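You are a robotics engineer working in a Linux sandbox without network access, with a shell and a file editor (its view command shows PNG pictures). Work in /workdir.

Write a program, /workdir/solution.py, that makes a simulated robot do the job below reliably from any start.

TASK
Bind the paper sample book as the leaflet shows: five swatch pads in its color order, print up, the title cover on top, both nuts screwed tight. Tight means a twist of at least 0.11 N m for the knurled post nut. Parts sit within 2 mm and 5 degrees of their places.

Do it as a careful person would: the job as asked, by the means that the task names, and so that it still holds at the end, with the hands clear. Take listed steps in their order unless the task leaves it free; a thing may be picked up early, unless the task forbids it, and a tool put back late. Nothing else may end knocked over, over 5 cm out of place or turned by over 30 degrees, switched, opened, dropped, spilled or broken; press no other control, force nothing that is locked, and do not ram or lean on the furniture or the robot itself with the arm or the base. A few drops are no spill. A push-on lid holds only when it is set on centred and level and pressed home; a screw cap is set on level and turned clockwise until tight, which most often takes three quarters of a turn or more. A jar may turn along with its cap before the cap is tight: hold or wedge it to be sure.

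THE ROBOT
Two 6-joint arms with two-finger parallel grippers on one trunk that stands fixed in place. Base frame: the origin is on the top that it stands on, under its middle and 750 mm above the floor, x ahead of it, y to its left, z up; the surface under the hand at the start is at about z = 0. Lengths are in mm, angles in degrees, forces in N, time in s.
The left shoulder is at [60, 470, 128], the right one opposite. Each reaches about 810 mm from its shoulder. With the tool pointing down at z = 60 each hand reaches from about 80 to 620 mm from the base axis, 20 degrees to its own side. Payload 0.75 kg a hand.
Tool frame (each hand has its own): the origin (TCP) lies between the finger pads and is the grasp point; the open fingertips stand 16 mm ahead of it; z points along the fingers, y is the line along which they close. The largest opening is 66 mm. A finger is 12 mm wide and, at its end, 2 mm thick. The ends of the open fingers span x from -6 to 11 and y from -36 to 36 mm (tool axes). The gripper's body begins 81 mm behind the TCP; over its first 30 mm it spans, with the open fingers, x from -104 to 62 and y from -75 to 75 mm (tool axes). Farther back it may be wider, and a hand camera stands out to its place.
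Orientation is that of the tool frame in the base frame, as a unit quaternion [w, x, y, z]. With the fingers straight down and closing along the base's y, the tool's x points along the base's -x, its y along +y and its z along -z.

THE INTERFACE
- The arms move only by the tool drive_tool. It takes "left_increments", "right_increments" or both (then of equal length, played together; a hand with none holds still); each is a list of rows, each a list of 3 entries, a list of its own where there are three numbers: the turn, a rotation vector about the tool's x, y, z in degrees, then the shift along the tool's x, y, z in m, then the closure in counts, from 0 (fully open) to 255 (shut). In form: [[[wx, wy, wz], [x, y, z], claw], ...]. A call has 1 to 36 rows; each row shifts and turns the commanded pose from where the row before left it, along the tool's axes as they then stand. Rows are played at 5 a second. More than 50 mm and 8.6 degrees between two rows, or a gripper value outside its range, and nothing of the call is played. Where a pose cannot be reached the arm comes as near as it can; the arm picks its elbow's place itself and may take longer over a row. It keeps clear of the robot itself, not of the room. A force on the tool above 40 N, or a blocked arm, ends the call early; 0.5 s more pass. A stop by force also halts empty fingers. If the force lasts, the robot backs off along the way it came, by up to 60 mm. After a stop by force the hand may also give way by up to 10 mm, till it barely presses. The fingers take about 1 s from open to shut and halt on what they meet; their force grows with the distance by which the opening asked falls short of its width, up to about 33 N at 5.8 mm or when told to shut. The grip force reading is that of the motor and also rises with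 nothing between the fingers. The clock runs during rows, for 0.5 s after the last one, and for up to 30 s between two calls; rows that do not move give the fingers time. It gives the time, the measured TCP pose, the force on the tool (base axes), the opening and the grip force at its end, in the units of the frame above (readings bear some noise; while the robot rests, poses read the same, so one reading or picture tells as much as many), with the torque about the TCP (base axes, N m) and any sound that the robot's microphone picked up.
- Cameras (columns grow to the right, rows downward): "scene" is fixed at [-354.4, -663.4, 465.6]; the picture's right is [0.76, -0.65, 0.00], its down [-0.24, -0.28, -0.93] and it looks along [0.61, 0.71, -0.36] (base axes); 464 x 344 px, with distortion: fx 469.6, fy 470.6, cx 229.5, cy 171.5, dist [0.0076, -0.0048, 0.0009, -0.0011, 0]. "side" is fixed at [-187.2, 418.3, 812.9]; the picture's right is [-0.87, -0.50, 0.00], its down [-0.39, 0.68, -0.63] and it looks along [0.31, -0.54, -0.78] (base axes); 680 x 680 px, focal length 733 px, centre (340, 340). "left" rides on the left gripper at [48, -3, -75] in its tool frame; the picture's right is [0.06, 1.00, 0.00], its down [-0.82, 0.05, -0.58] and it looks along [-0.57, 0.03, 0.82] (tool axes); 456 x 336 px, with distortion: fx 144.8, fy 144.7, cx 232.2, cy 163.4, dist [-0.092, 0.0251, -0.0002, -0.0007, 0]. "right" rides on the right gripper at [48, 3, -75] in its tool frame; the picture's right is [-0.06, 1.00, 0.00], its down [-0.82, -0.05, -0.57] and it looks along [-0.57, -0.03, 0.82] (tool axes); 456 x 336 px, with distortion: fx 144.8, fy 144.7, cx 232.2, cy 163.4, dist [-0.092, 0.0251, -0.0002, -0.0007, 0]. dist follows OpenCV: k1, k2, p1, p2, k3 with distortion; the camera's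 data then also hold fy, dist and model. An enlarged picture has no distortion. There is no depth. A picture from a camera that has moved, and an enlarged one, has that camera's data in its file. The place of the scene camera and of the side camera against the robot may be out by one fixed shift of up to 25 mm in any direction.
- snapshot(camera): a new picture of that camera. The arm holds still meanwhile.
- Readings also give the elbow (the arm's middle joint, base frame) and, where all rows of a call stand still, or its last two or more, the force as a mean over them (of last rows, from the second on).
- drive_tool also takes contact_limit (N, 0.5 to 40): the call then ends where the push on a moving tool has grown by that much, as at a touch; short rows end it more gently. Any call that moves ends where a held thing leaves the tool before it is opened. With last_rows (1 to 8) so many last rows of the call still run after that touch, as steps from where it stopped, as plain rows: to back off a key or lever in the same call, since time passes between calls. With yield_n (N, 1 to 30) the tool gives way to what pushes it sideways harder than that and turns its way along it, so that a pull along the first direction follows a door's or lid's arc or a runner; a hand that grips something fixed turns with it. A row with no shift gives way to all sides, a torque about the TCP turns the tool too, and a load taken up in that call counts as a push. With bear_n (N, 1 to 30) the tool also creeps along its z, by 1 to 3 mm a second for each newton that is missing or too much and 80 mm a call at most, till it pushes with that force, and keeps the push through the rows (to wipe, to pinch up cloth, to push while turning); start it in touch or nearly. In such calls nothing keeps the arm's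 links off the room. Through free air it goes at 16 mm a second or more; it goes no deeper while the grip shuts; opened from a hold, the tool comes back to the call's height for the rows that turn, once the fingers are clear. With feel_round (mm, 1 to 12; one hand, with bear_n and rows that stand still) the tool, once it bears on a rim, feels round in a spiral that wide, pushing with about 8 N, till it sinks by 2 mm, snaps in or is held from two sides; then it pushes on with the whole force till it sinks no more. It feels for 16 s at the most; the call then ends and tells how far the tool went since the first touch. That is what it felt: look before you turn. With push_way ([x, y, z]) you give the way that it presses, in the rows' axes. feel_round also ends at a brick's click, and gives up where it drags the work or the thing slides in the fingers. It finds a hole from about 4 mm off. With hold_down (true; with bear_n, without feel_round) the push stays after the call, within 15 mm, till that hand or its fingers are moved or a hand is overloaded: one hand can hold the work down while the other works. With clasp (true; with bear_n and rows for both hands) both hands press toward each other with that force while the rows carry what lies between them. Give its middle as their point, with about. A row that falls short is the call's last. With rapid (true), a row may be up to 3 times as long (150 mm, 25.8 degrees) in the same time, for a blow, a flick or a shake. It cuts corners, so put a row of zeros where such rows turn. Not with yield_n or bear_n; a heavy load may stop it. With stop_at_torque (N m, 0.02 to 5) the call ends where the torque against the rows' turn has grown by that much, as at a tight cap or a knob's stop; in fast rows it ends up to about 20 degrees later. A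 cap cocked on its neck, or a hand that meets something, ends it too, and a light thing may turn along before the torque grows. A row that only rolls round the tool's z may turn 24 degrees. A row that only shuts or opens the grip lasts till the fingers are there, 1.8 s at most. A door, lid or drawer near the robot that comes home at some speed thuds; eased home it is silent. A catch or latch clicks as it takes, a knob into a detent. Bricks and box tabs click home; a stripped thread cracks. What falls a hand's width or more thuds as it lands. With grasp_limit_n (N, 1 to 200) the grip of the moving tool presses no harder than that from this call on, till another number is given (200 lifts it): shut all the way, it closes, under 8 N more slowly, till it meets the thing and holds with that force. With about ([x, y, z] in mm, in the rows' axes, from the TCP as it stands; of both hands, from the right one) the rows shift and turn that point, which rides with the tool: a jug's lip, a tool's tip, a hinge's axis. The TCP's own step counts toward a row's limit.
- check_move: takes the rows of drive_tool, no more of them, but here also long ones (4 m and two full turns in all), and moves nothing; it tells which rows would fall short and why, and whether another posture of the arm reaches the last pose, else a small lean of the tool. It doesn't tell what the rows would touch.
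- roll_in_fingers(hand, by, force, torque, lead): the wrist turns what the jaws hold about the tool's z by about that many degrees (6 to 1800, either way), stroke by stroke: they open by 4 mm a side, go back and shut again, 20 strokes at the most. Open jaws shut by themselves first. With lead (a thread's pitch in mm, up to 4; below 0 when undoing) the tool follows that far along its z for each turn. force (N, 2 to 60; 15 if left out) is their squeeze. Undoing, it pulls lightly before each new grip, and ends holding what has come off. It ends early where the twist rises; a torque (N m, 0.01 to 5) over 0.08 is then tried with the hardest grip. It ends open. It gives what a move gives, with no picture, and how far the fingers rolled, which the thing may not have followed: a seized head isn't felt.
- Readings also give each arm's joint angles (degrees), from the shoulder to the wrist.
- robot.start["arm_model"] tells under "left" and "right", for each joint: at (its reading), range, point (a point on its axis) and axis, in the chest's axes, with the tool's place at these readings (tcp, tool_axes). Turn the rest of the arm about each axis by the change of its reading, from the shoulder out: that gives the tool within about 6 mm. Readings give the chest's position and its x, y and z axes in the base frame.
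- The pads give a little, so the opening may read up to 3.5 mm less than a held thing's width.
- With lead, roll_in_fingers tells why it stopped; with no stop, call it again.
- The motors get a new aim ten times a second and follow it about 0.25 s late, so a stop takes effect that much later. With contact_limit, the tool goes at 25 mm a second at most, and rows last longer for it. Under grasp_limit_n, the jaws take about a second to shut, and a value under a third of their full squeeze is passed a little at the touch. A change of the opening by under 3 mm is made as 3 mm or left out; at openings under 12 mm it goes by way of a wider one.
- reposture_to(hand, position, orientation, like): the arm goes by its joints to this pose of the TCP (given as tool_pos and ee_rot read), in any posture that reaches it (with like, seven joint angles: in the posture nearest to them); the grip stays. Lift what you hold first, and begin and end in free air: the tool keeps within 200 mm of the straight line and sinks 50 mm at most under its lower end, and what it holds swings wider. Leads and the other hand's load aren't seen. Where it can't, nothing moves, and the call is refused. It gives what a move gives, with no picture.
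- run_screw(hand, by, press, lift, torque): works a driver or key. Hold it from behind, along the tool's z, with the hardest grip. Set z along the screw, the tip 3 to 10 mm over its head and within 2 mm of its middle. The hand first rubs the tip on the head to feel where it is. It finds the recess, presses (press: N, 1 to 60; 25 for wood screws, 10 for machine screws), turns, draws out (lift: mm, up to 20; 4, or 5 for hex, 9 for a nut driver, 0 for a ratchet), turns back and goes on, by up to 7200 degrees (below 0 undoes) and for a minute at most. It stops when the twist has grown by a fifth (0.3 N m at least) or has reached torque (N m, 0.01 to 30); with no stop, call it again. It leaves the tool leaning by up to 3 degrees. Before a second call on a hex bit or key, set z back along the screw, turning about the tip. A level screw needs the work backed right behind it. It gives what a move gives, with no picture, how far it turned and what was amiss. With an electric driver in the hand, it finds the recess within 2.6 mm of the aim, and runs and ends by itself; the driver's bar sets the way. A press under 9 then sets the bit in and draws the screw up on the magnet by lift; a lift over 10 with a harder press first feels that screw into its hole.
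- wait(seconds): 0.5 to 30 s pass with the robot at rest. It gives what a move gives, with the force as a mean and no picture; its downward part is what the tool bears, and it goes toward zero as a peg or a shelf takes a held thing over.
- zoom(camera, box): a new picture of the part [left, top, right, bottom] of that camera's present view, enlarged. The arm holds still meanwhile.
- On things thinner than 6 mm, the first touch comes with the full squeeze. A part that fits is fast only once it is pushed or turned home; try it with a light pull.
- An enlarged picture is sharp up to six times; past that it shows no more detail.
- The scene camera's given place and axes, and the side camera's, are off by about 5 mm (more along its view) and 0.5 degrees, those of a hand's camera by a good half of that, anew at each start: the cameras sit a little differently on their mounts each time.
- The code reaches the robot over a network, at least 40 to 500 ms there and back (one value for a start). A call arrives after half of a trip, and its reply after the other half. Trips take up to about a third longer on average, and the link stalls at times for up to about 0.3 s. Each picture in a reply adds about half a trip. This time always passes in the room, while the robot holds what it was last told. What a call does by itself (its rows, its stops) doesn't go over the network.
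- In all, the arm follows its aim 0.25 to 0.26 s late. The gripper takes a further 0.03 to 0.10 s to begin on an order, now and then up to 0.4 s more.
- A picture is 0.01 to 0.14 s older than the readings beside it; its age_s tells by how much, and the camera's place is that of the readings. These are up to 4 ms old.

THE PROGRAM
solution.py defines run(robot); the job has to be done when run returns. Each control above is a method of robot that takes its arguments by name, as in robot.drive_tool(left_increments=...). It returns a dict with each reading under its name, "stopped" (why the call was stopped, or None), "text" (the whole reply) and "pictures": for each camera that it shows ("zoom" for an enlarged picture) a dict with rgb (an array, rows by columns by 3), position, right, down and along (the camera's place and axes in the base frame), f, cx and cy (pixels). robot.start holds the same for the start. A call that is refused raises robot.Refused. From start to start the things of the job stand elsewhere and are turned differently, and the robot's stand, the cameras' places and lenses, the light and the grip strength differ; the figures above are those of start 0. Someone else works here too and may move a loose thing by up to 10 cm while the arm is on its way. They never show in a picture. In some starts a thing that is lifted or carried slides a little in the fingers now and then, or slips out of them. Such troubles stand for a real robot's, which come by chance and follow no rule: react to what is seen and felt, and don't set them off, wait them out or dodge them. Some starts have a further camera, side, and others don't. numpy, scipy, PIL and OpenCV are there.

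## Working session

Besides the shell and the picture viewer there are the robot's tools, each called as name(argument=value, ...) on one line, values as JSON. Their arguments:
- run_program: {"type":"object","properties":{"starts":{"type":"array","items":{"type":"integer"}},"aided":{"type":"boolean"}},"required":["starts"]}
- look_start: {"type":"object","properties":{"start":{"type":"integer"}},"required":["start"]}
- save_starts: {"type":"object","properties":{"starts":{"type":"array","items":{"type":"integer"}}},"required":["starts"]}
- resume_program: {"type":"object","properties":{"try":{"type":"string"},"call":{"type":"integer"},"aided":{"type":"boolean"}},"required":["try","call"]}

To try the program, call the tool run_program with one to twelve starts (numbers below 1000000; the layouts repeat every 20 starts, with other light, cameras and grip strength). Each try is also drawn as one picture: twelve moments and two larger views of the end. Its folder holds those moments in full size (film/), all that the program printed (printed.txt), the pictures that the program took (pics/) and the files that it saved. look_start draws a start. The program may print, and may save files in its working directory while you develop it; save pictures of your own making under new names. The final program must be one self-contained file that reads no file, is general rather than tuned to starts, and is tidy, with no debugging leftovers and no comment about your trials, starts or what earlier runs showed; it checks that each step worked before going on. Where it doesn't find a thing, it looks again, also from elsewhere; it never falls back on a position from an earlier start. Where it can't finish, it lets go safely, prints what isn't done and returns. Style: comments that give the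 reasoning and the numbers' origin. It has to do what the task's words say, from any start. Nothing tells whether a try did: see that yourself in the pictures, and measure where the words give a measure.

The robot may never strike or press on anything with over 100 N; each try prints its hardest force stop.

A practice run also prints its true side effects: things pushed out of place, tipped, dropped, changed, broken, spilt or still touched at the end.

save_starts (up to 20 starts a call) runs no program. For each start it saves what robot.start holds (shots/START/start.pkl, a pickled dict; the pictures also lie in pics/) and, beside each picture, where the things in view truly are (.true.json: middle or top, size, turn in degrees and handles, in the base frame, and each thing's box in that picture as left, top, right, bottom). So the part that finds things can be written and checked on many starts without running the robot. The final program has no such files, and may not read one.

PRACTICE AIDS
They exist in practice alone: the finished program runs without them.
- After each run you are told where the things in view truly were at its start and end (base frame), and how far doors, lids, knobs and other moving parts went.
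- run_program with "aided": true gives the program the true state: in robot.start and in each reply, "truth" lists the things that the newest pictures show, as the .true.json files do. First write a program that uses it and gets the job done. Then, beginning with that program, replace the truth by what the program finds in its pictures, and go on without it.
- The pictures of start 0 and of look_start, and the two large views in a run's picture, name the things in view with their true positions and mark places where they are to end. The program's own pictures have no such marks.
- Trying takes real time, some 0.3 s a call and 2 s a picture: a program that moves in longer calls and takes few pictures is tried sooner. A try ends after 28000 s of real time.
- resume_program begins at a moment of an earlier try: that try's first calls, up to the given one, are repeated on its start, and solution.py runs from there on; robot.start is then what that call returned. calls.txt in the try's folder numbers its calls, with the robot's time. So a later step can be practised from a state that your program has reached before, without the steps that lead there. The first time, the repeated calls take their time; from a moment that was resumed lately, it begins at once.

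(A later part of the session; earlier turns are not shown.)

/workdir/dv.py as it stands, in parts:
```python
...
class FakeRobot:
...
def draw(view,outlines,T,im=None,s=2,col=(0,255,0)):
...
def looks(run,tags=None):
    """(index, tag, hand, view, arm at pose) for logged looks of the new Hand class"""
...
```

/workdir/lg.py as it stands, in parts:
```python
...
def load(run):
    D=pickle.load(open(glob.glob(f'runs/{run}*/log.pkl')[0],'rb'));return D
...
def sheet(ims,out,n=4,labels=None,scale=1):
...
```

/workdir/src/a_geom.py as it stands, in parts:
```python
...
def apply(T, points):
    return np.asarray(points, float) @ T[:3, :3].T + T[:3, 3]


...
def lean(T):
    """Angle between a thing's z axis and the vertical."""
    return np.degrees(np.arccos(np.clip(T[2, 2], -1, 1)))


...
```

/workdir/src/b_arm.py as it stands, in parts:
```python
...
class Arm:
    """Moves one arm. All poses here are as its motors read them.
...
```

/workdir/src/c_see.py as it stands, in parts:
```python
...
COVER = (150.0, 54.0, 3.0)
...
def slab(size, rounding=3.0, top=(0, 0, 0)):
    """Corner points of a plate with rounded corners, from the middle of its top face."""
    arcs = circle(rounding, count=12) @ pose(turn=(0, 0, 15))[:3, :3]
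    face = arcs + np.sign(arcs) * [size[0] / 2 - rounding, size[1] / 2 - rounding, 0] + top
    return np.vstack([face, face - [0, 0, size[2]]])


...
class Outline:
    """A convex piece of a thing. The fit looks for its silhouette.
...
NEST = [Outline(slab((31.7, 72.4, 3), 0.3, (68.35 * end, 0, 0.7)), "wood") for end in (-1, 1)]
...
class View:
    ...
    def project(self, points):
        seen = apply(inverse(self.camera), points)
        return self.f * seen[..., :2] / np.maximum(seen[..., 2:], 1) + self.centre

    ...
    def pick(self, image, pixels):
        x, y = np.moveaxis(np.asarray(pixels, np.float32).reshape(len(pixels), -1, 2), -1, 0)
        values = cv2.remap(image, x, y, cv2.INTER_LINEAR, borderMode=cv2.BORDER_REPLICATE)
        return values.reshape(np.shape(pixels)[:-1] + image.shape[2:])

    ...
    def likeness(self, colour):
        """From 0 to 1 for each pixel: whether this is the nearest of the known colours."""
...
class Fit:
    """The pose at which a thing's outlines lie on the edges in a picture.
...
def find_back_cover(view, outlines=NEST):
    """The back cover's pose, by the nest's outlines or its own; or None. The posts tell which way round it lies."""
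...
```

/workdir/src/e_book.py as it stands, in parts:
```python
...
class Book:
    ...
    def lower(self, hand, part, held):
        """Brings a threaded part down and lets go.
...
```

```bash
cd /workdir; ls -la runs/042_start441; cat runs/042_start441/printed.txt; head -70 runs/042_start441/trace.txt; for s in 409 414 418 420 425 427 430 446 452 455 473; do echo == $s; ls runs/042_start$s | tr '\n' ' '; echo; cat runs/042_start$s/printed.txt; done; cat tr.sh t1.py t20.py dv.py lg.py
```

```text
total 38540
drwxr-xr-x   2 agent agent     4096 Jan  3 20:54 .
drwxr-xr-x 110 agent agent     4096 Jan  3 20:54 ..
-rw-r--r--   1 agent agent     6263 Jan  1  1970 calls.txt
-rw-r--r--   1 agent agent  1524174 Jan  1  1970 film.png
-rw-r--r--   1 agent agent 37816690 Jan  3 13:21 log.pkl
-rw-r--r--   1 agent agent      733 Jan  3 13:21 printed.txt
-rw-r--r--   1 agent agent    90231 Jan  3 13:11 solution.py
-rw-r--r--   1 agent agent     2522 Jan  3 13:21 trace.txt
The leaflet's order, from the bottom up: purple, green, yellow, orange, red
A step has to be done again: the left arm cannot reach [277.   1.  95.]
A step has to be done again: the book is not where it was seen
A step has to be done again: the book is nowhere to be seen
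A step has to be done again: the book is nowhere to be seen
A step has to be done again: the book is nowhere to be seen
A step has to be done again: the book is nowhere to be seen
A step has to be done again: the book is nowhere to be seen
A step has to be done again: the book is nowhere to be seen
Giving up: no success in 8 attempts
Not done: the purple pad, the green pad, the yellow pad, the orange pad, the red pad, the title cover, one nut, the other nut
  12     ['purple', 'green', 'yellow', 'orange', 'red'] [0.05 0.04 0.02 0.03 0.01] [0.48 0.44 0.34 0.4  0.64]
  12 purple pad 17.4
  12   sighted [371.02 237.82  28.  ] -88.57
  18   part [ 0.68  3.83  0.83 -0.    0.    0.3 ] True True 0.0
  28   top 0.58
  30     tip 0.66 [ 9 15]
  32     tip 0.66 [ 11 -49]
  32   book [-3.44 -0.21  7.54  0.    0.    0.75] [-0.35 -0.48]
  38   part [-0.23  0.02  0.06  0.   -0.    0.03] True True 0.0
  41     hover 1 0.66 -0.91
  44   still 1.0 [ 0.32  0.99  0.3  -0.16  0.04  0.05]
  46   grip 49.0 23.6
  52     held 1.0 [ 0.33  0.02 -0.15 -0.12  0.11  0.11] 49.0
  59     hover 5 1.13 0.66
  62     held 1.0 [ 0.19 -0.   -0.29 -0.14 -3.46 -0.12] 49.0
  64   through 0.13 [ 0.83 -0.27 -0.02]
  78     hover 13 0.52 1.26
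  82     held 1.0 [ 0.29  0.01 -0.22  0.27 -3.61  0.02] 49.0
  82   sunk [-9.04 -2.08] [ 0.2   0.57  5.49  0.17 -4.16 -0.15]
  86     held 1.0 [0.01 0.05 0.02 0.25 0.03 0.02] 49.0
  90     hover 2 0.6 1.26
  93     held 1.0 [ 0.33  0.01 -0.03  0.3  -3.8  -0.08] 49.0
  95   through 0.14 [ 0.68 -0.5  -0.04]
 107     hover 11 0.27 -0.15
 111     held 1.0 [ 0.65 -0.15 -1.06 -1.84 -3.21  0.02] 49.0
 111   sunk [-8.94 -1.86] [ 0.74  0.44  4.79  2.07 -4.24 -0.55]
 115     held 1.0 [ 0.02  0.   -0.02 -0.01 -0.04 -0.  ] 49.0
 122     hover 5 0.67 1.04
 125     held 1.0 [ 0.32  0.01 -0.22  0.1  -3.95 -0.2 ] 49.0
 127   through 0.11 [-0.26  0.88  0.06]
 150     hover 22 0.32 0.78
 154     held 1.0 [ 0.99 -0.16 -2.21 -1.77 -4.36 -0.48] 49.0
 154   sunk [-8.82 -1.57] [-1.66 -0.14  4.6   2.04 -4.33  0.  ]
 154 TROUBLE the left arm cannot reach [277.   1.  95.]
 159     touch 12 12.2 [  4.9 -12.    7.4]
 160     touch 9 7.7 [  5.5 -11.3   6.9]
 161     touch 6 5.2 [  4.3 -11.6   6.5]
 162     touch 3 1.6 [  4.1 -11.8   7.2]
 163     touch 0 -1.8 [  2.5 -10.    6.5]
 164     touch -3 -5.2 [-3.7 -4.5  4.3]
 165     touch -6 -8.2 [  4.6 -10.9   4.5]
 166     touch -9 -8.7 [-7.4 -1.1  9.4]
 167     touch -12 -8.7 [-9.6  0.2 13.8]
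 174   sighted [366.37 232.4   65.2 ] -88.02
 178   part [ -0.84   3.89 -38.78  -4.21  -0.41   0.3 ] True True 4.23
 182   part [ 0.14  0.4  -0.15  0.14 -0.1   0.01] True True 4.1
 187 TROUBLE the book is not where it was seen
 222 TROUBLE the book is nowhere to be seen
 257 TROUBLE the book is nowhere to be seen
 292 TROUBLE the book is nowhere to be seen
 327 TROUBLE the book is nowhere to be seen
 362 TROUBLE the book is nowhere to be seen
 397 TROUBLE the book is nowhere to be seen
 397 GIVING UP no success in 8 attempts
== 409
calls.txt film.png printed.txt solution.py trace.txt 
The leaflet's order, from the bottom up: purple, green, yellow, orange, red
A step has to be done again: the holes of the yellow pad missed the posts
A nut is screwed down with at least 0.16 N m.
A step has to be done again: the nut has moved
A nut is screwed down with at least 0.15 N m.
The book is bound.
== 414
calls.txt film.png printed.txt solution.py trace.txt 
The leaflet's order, from the bottom up: purple, green, yellow, orange, red
A step has to be done again: the title cover is not in the fingers
A nut is screwed down with at least 0.14 N m.
A nut is screwed down with at least 0.20 N m.
The book is bound.
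== 418
calls.txt film.png printed.txt solution.py trace.txt 
The leaflet's order, from the bottom up: purple, green, yellow, orange, red
A step has to be done again: the right arm was stopped: stopped in row 9 (right hand): the held thing left the tool; the commanded pose is now the measured one
A nut is screwed down with at least 0.14 N m.
A nut is screwed down with at least 0.14 N m.
The book is bound.
== 420
calls.txt film.png printed.txt solution.py trace.txt 
The leaflet's order, from the bottom up: purple, green, yellow, orange, red
A step has to be done again: the nut has moved
A nut is screwed down with at least 0.15 N m.
A nut is screwed down with at least 0.16 N m.
The book is bound.
== 425
calls.txt film.png printed.txt solution.py trace.txt 
The leaflet's order, from the bottom up: purple, green, yellow, orange, red
A step has to be done again: the left arm was stopped: stopped in row 2 (left hand): the held thing left the tool; the commanded pose is now the measured one
A nut is screwed down with at least 0.18 N m.
A nut is screwed down with at least 0.18 N m.
The book is bound.
== 427
calls.txt film.png printed.txt solution.py trace.txt 
The leaflet's order, from the bottom up: purple, green, yellow, orange, red
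A step has to be done again: the left arm was stopped: stopped in row 8 (left hand): the held thing left the tool; the commanded pose is now the measured one
A nut is screwed down with at least 0.14 N m.
A nut is screwed down with at least 0.12 N m.
The book is bound.
== 430
calls.txt film.png printed.txt solution.py trace.txt 
The leaflet's order, from the bottom up: purple, green, yellow, orange, red
A nut is screwed down with at least 0.15 N m.
A nut is screwed down with at least 0.15 N m.
The book is bound.
== 446
calls.txt film.png printed.txt solution.py trace.txt 
The leaflet's order, from the bottom up: purple, green, yellow, orange, red
A step has to be done again: the fingers missed the purple pad
A nut is screwed down with at least 0.16 N m.
A nut is screwed down with at least 0.14 N m.
The book is bound.
== 452
calls.txt film.png printed.txt solution.py trace.txt 
The leaflet's order, from the bottom up: purple, green, yellow, orange, red
A step has to be done again: the title cover is nowhere to be seen
A step has to be done again: the title cover is nowhere to be seen
A step has to be done again: the title cover is nowhere to be seen
A step has to be done again: the title cover is nowhere to be seen
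A step has to be done again: the title cover is nowhere to be seen
A step has to be done again: the title cover is nowhere to be seen
A nut is screwed down with at least 0.15 N m.
A nut is screwed down with at least 0.14 N m.
The book is bound.
== 455
calls.txt film.png printed.txt solution.py trace.txt 
The leaflet's order, from the bottom up: purple, green, yellow, orange, red
A step has to be done again: the left arm was stopped: stopped in row 21 (left hand): the held thing left the tool; the commanded pose is now the measured one
A step has to be done again: the nut has moved
A nut is screwed down with at least 0.15 N m.
A nut is screwed down with at least 0.17 N m.
The book is bound.
== 473
calls.txt film.png printed.txt solution.py trace.txt 
The leaflet's order, from the bottom up: purple, green, yellow, orange, red
A step has to be done again: the title cover is not in the fingers
A nut is screwed down with at least 0.14 N m.
A nut is screwed down with at least 0.15 N m.
The book is bound.
#!/bin/bash
# tr.sh RUN FROM TO [extra grep -v patterns]
awk -v a=$2 -v b=$3 '$1>=a && $1<=b' runs/$1/trace.txt | grep -v -E "${4:-NOTHING}" | cut -c1-170
from dv import *
import sys
D=load(sys.argv[1])
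P=pics(D)
if len(sys.argv)>2: P=[p for p in P if eval(sys.argv[2],dict(i=p['i'],t=p['tag'],h=p['hand']))]
sheet([p['pic']['rgb'] for p in P],'v/t1.jpg',4 if len(P)<=16 else 6,[p['hand'][0]+' '+str(p['tag'])+' %d'%p['i'] for p in P],1 if len(P)<=16 else .66)
from lg import *
import sys
# truth of chosen things over time, printed when it changes
run,names,a,b=sys.argv[1],sys.argv[2].split(','),int(sys.argv[3]),int(sys.argv[4])
D=load(run);last={}
for i,(n,k,r) in enumerate(D['calls']):
    if n=='zoom' and a<=i<=b:
        for t in r.get('truth',[]):
            key=t['name']
            if any(key.startswith(x) for x in names):
                v=np.array(t['centre']+[t['yaw'],t['tilt']*2])
                if 'nut' in key: v[3]=0
                if not any(np.abs(v-u).max()<2.5 for u in last.get(key,[])[-(2 if 'nut' in key else 1):]):
                    print(i,D['calls'][i-1][1][0],key[:8],t['centre'],t['yaw'],t['tilt']); last.setdefault(key,[]).append(v)
from lg import *
import os
np.set_printoptions(suppress=True,precision=2,linewidth=200)
for f in ('a_geom','b_arm','c_see'): exec(open(f'src/{f}.py').read())
def camera(p): return pose(p['position'],Rotation.from_matrix(np.array([p['right'],p['down'],p['along']]).T).as_matrix())
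class FakeRobot:
    def __init__(s,start): s.start=start
def mount_of(st,h):
    w,x,y,z=st[h+'_ee_rot'];return inverse(pose(st[h+'_tool_pos'],Rotation.from_quat([x,y,z,w]).as_matrix()))@camera(st['pictures'][h])
def draw(view,outlines,T,im=None,s=2,col=(0,255,0)):
    if im is None:
        im=cv2.resize(view.rgb.astype(np.uint8),None,fx=s,fy=s,interpolation=cv2.INTER_CUBIC)
        m=cv2.resize(view.hidden,None,fx=s,fy=s,interpolation=cv2.INTER_NEAREST)>0;im[m]=im[m]//2+np.uint8([0,40,60])
    for o in outlines:
        p,n=o.samples(view,T)
        for u in view.project(apply(T,p)):
            if abs(u).max()<3000: cv2.circle(im,tuple(np.round(((u+.5)*s-.5)*8).astype(int).tolist()),6,col,-1,cv2.LINE_AA,3)
    return im
STARTS=(101,105,107,110,111,112,116,117)
def looks(run,tags=None):
    """(index, tag, hand, view, arm at pose) for logged looks of the new Hand class"""
    D=load(run);out=[];A={h:Arm(FakeRobot(D['start']),h) for h in('left','right')}
    for i,(n,k,r) in enumerate(D['calls']):
        if n=='zoom' and (tags is None or D['calls'][i-1][1][0] in tags):
            note=D['calls'][i-1][1];a=A[k['camera']];tag,q,bend,mount,width=note[:5];a.bend=bend
            at=a.forward(q);v=View(r['pictures']['zoom'],at@mount)
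            for f in fingers(width-3): v.hide(apply(at,f.corners+[1.5,0,1.5]))
            out.append(dict(i=i,tag=tag,hand=a.hand,v=v,at=at,q=q,bend=bend,mount=mount,width=width,pic=r['pictures']['zoom']))
    return {o['i']:o for o in out}
def crop(v,point,r=24,s=10,raw=None):
    u=np.round(v.project(point)).astype(int);im=cv2.copyMakeBorder((v.rgb if raw is None else raw).astype(np.uint8),200,200,200,200,0)
    im=cv2.resize(im[u[1]+200-r:u[1]+200+r,u[0]+200-r:u[0]+200+r],None,fx=s,fy=s,interpolation=cv2.INTER_CUBIC)
    def put(outs,T,col=(0,255,0)):
        for o in outs:
            for w in v.project(apply(T,o.samples(v,T)[0])):
                cv2.circle(im,tuple(np.round((w-u+r+.5)*s-.5).astype(int).tolist()),2,col,-1,cv2.LINE_AA)
    return im,put
def P(*a): print(*[np.round(x,2) if isinstance(x,(np.ndarray,float,np.floating)) else x for x in a])
import pickle,glob,numpy as np,cv2
def load(run):
    D=pickle.load(open(glob.glob(f'runs/{run}*/log.pkl')[0],'rb'));return D
def pics(D):
    out=[];tag=None
    for i,(n,k,r) in enumerate(D['calls']):
        if n=='note': tag=k[0]
        elif isinstance(r,dict) and r.get('pictures'):
            for c,p in r['pictures'].items(): out.append(dict(i=i,tag=tag,hand=k.get('camera'),pic=p,reply=r))
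    return out
def sheet(ims,out,n=4,labels=None,scale=1):
    ims=[cv2.resize(i,None,fx=scale,fy=scale,interpolation=cv2.INTER_AREA if scale<1 else cv2.INTER_CUBIC) if scale!=1 else i for i in ims]
    H=max(i.shape[0] for i in ims);W=max(i.shape[1] for i in ims)
    M=np.zeros((H*((len(ims)+n-1)//n),W*min(n,len(ims)),3),np.uint8)
    for k,i in enumerate(ims):
        y,x=H*(k//n),W*(k%n);M[y:y+i.shape[0],x:x+i.shape[1]]=i
        if labels: cv2.putText(M,str(labels[k]),(x+3,y+12),0,.42,(255,0,255),1,cv2.LINE_AA)
    cv2.imwrite(out,M[...,::-1],[cv2.IMWRITE_JPEG_QUALITY,92])
```

```bash
cd /workdir; python3 t1.py 042_start441 "i<190"; python3 t20.py 042_start441 book,purple,swatch,pad 0 200; sed -n 100,125p runs/042_start441/calls.txt
```

```text
4 survey purple s [372.0, 241.0, 24.0] -87.0 0
51 held purple s [275.0, 5.0, 88.0] -87.0 5
61 held purple s [276.0, 5.0, 70.0] -87.0 1
85 held purple s [276.0, 4.0, 84.0] -87.0 0
92 held purple s [276.0, 5.0, 69.0] -86.0 0
110 held purple s [277.0, 3.0, 68.0] -87.0 3
114 held purple s [276.0, 2.0, 85.0] -88.0 2
124 held purple s [276.0, 4.0, 69.0] -86.0 1
153 held purple s [276.0, 7.0, 68.0] -87.0 3
173 search purple s [366.0, 235.0, 21.0] -86.0 4
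100 168.2 s zoom
101 170.8 s drive_tool
102 173.2 s drive_tool
103 175.8 s drive_tool
104 178.2 s drive_tool
105 180.6 s drive_tool
106 182.9 s drive_tool
107 185.3 s drive_tool
108 187.7 s drive_tool
109 190.1 s drive_tool
110 192.5 s drive_tool
111 194.9 s drive_tool
112 197.3 s drive_tool
113 199.7 s drive_tool
114 202.1 s drive_tool
115 204.5 s drive_tool
116 206.9 s drive_tool
117 209.3 s drive_tool
118 211.9 s drive_tool
119 214.6 s drive_tool
120 216.9 s drive_tool
121 219.6 s drive_tool
122 221.9 s drive_tool
123 222.9 s drive_tool
124 224.0 s wait
125 224.1 s zoom
```

View /workdir/v/t1.jpg

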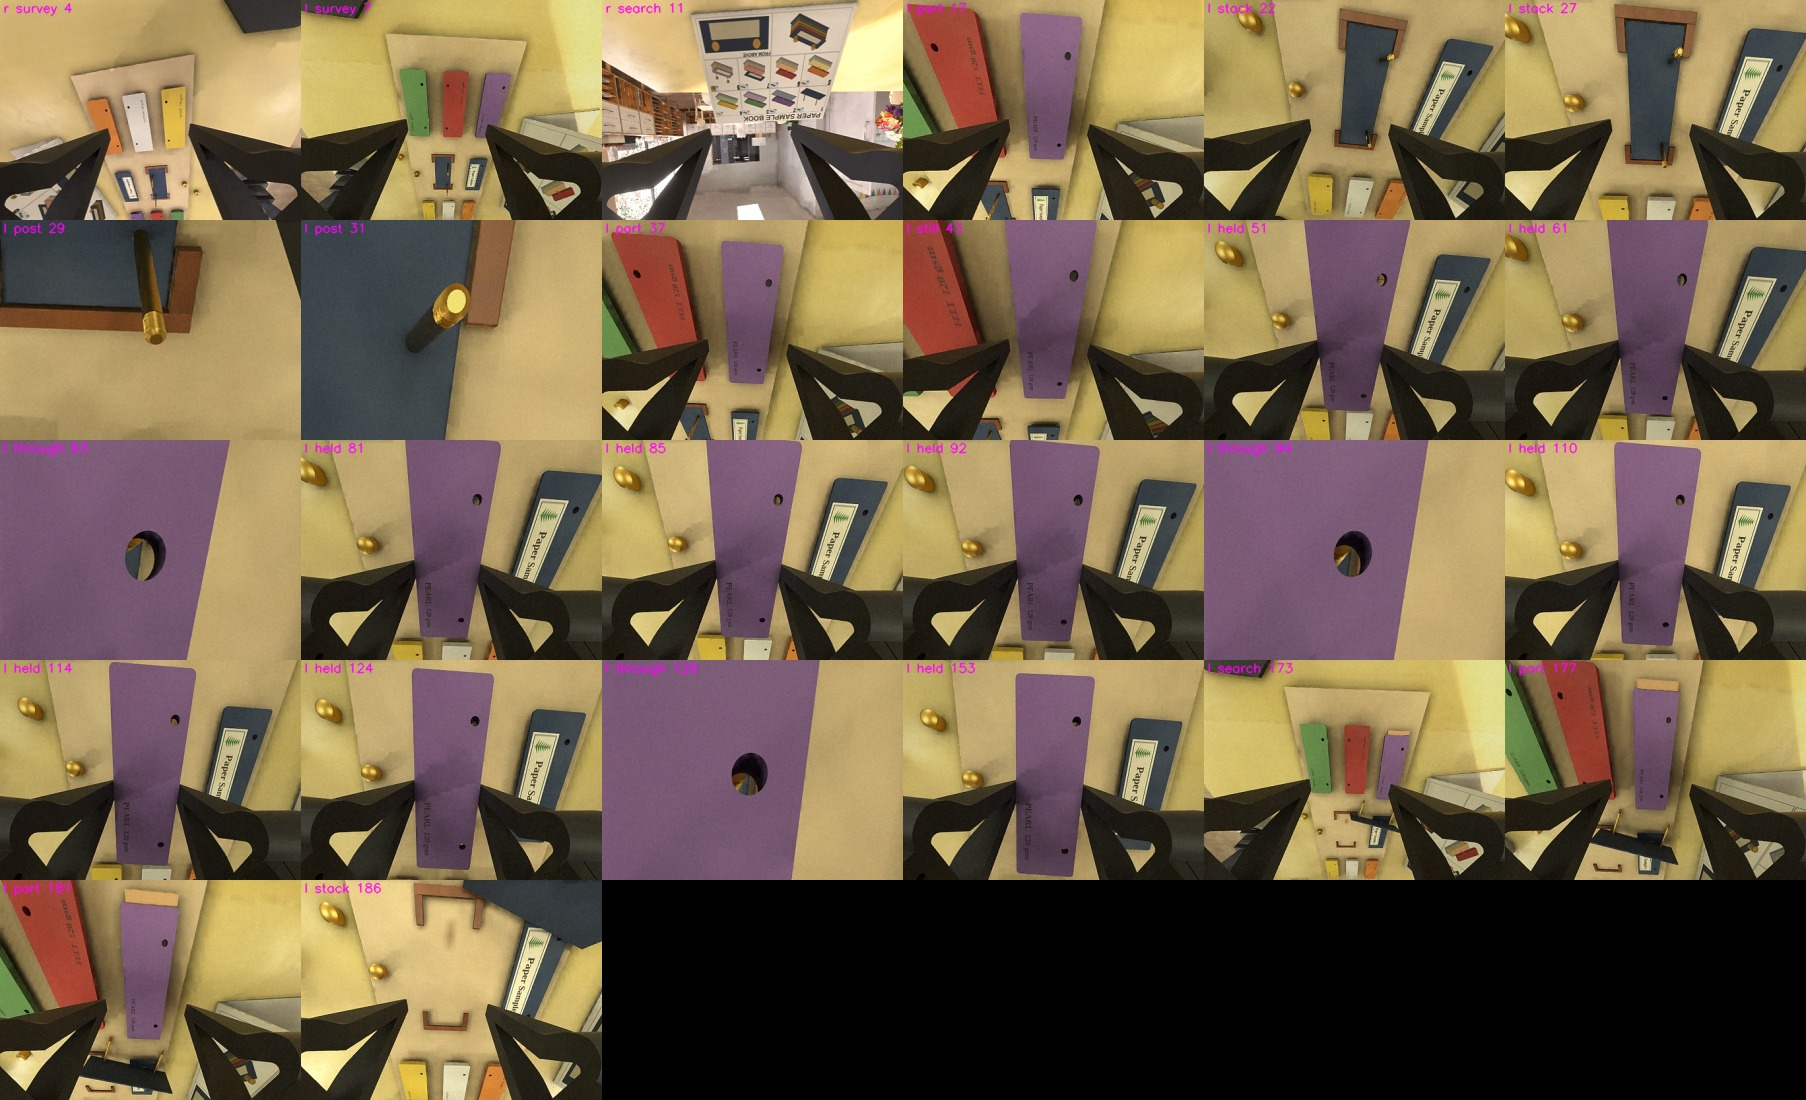

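```bash
cd /workdir; cat > t45.py <<'E'
from dv import *
L=looks('042_start441',('stack','held','post','survey'))
D=load('042_start441')
a=Arm(FakeRobot(D['start']),'left');print(a.limits)
for i,o in L.items(): print(i,o['tag'],o['q'],o['at'][:3,3])
for i in range(153,170):
    n,k,r=D['calls'][i]
    if isinstance(r,dict): print(i,n,len(k.get('left_increments',[])),r['left_tool_pos'],r['left_joint angles'],r['left_gripper_width'],r['stopped'],[l for l in r['text'].split('\n') if 'sound' in l.lower() or 'thud' in l.lower()])
ims=[]
for i in (22,27):
    v=L[i]['v'];T=find_back_cover(v);f=Fit(v,NEST,T,[3]*6,Fit.NARROW);print(f.share,T[:3,3],lean(T))
    ims.append(draw(v,NEST,T));ims.append(cv2.resize(np.uint8(np.dstack([v.likeness('wood'),v.likeness('board'),v.likeness('navy')])*255),None,fx=2,fy=2))
    B=[Outline(slab(COVER),'navy')]
    f=Fit(v,B,T,[5,5,8,3,3,3]);print(' body',f.share,f.T[:3,3],lean(f.T))
    for p in ([0,-60,-2],[80,0,0.7],[-80,0,0.7],[0,0,0]): print(p,v.pick(v.tint,v.project(apply(T,[p]))))
sheet(ims,'v/t1.jpg',2)
E
python3 t45.py
```

```text
[[-175.  175.]
 [-104.   70.]
 [   2.  178.]
 [-175.  175.]
 [-105.  126.]
 [-175.  175.]]
4 survey [ 43.22 -13.86 104.     0.21  89.21 -46.67] [ 269.5 -272.1  233.1]
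7 survey [ 43.76 -13.62 104.13  -0.14  89.28 -45.95] [268.1 271.1 231.2]
22 stack [ 66.77  33.47  61.59   0.05  85.96 -18.09] [261.    0.8 119.3]
27 stack [ 66.07  38.71  59.07  -1.89  86.84 -22.25] [274.8   1.6  85.3]
29 post [ 66.07  38.71  59.07  -1.89  86.84 -22.25] [274.8   1.6  85.3]
31 post [ 66.07  38.71  59.07  -1.89  86.84 -22.25] [274.8   1.6  85.3]
51 held [ 65.68  37.93  57.35  -1.12  89.14 -22.6 ] [275.4   2.5 101.4]
61 held [ 65.51  37.91  60.89  -0.92  84.92 -22.55] [276.1   2.7  83. ]
81 held [ 66.03  41.07  55.73  -2.23  90.05 -22.42] [276.6   1.5  81.4]
85 held [ 66.01  41.02  53.06  -2.07  93.2  -22.56] [276.1   1.6  96. ]
92 held [ 66.59  44.48  49.91  -3.43  96.   -21.72] [275.7   1.3  81.3]
110 held [ 67.22  48.32  43.69  -5.29 101.06 -21.94] [277.2  -1.   78.8]
114 held [ 67.23  48.53  40.08  -5.02 104.41 -22.53] [276.4  -2.2  95.5]
124 held [ 67.1   53.95  33.68  -5.07 109.65 -22.37] [276.7  -0.8  78.9]
153 held [ 67.58  61.05  21.55  -7.1  118.78 -23.31] [276.6   1.3  75.2]
186 stack [ 65.91  38.84  53.96  -1.45  92.01 -22.5 ] [275.6  -0.4 110.8]Traceback (most recent call last):
  File "/workdir/t45.py", line 8, in <module>
    if isinstance(r,dict): print(i,n,len(k.get('left_increments',[])),r['left_tool_pos'],r['left_joint angles'],r['left_gripper_width'],r['stopped'],[l for l in r['text'].split('\n') if 'sound' in l.lower() or 'thud' in l.lower()])
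                                                                      ~^^^^^^^^^^^^^^^^^
KeyError: 'left_tool_pos'
```

View /workdir/v/t1.jpg

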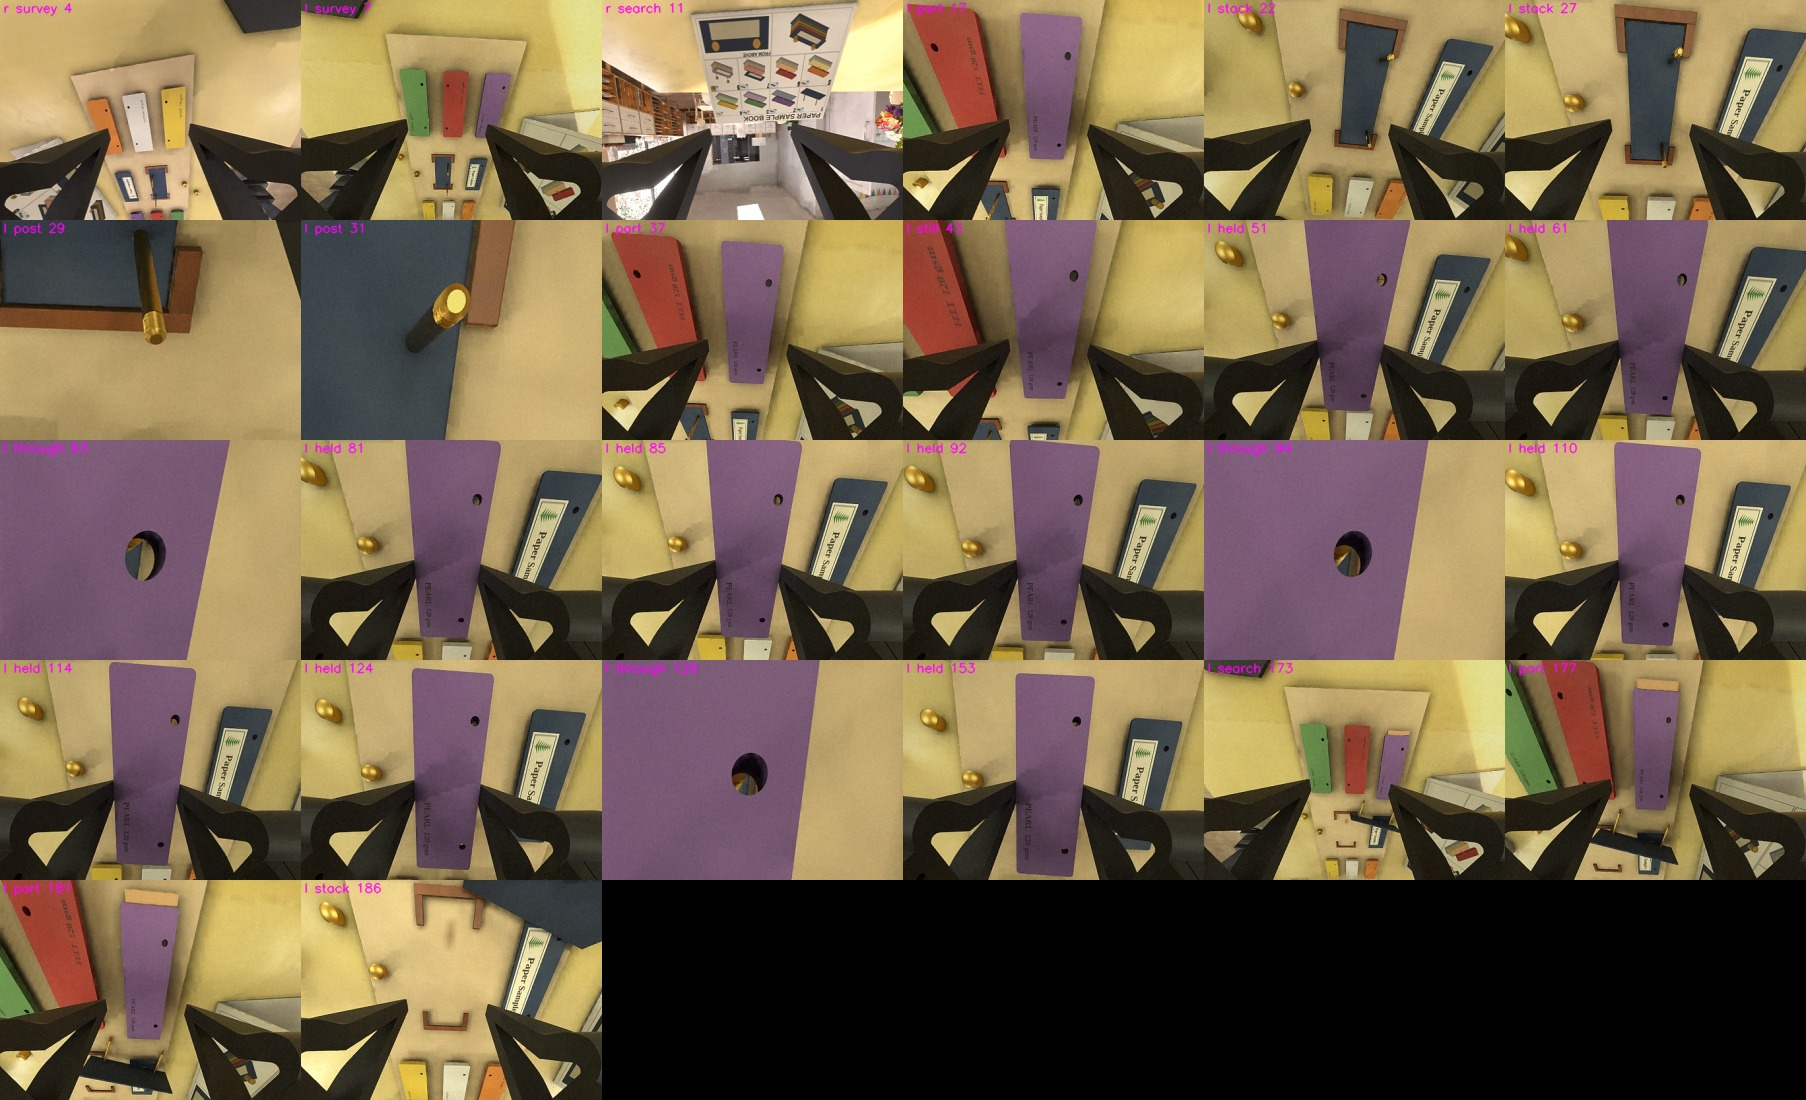

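```bash
cd /workdir; sed -i "s/    if isinstance(r,dict): print/    if isinstance(r,dict) and 'left_tool_pos' in r: print/" t45.py; python3 t45.py | tail -32
```

```text
114 held [ 67.23  48.53  40.08  -5.02 104.41 -22.53] [276.4  -2.2  95.5]
124 held [ 67.1   53.95  33.68  -5.07 109.65 -22.37] [276.7  -0.8  78.9]
153 held [ 67.58  61.05  21.55  -7.1  118.78 -23.31] [276.6   1.3  75.2]
186 stack [ 65.91  38.84  53.96  -1.45  92.01 -22.5 ] [275.6  -0.4 110.8]
154 drive_tool 3 [276.6, 1.3, 75.2] [67.6, 61.0, 0.0, 21.6, -7.1, 118.8, -23.1] 49.0 None []
155 drive_tool 6 [265.5, 20.9, 106.5] [67.8, 51.0, 0.0, 35.4, -6.6, 116.2, -22.5] 49.0 None []
156 drive_tool 10 [367.2, 237.2, 119.0] [36.6, 7.5, 0.0, 101.7, 1.1, 69.6, -51.9] 49.0 None []
157 drive_tool 5 [372.1, 230.4, 54.9] [36.9, 14.0, 0.0, 106.1, 1.4, 58.9, -52.1] 49.0 None []
158 drive_tool 2 [368.3, 233.4, 48.8] [37.0, 14.4, 0.0, 106.9, 1.2, 58.8, -52.2] 49.0 None []
159 drive_tool 2 [367.6, 233.9, 44.3] [37.0, 14.7, 0.0, 107.3, 1.2, 58.2, -51.7] 49.0 None []
160 drive_tool 2 [367.1, 234.5, 41.8] [37.0, 14.9, 0.0, 107.6, 1.2, 57.8, -51.8] 49.0 None []
161 drive_tool 2 [367.2, 234.3, 38.2] [37.0, 15.3, 0.0, 107.7, 1.2, 57.2, -51.8] 49.0 None []
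162 drive_tool 2 [365.9, 236.0, 34.8] [36.9, 15.5, 0.0, 108.2, 1.1, 56.9, -51.8] 49.0 None []
163 drive_tool 2 [366.3, 235.7, 31.4] [36.9, 16.1, 0.0, 108.2, 1.2, 56.5, -51.7] 49.0 None []
164 drive_tool 2 [366.0, 235.8, 28.4] [36.9, 16.1, 0.0, 108.7, 1.2, 55.6, -51.8] 49.0 None []
165 drive_tool 2 [365.9, 235.8, 27.9] [36.9, 16.2, 0.0, 108.7, 1.2, 55.6, -51.8] 49.0 None []
166 drive_tool 2 [366.0, 235.8, 27.9] [36.9, 16.2, 0.0, 108.7, 1.2, 55.6, -51.8] 49.0 None []
167 drive_tool 1 [365.9, 235.8, 27.9] [36.9, 16.2, 0.0, 108.7, 1.2, 55.6, -51.8] 49.0 None []
168 drive_tool 3 [364.3, 235.8, 28.3] [37.0, 16.2, 0.0, 108.7, 1.4, 55.9, -51.8] 65.7 None []
169 drive_tool 9 [359.9, 240.4, 110.3] [36.8, 8.6, 0.0, 102.1, 1.2, 71.2, -51.3] 66.1 None []
0.5619834710743802 [274.26  10.43   9.72] 4.356430592255945
 body 0.8983050847457628 [274.34   9.86  15.22] 1.8666211983958976
[0, -60, -2] [[0.14 0.37]]
[80, 0, 0.7] [[0.01 0.03]]
[-80, 0, 0.7] [[0.33 0.4 ]]
[0, 0, 0] [[-0.11 -0.06]]
0.5804195804195804 [274.75  10.64  10.52] 4.004238527271726
 body 0.9057971014492754 [274.57  10.49  15.13] 0.7452899105700336
[0, -60, -2] [[0.13 0.38]]
[80, 0, 0.7] [[ 0. -0.]]
[-80, 0, 0.7] [[0.35 0.41]]
[0, 0, 0] [[-0.14 -0.07]]
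```

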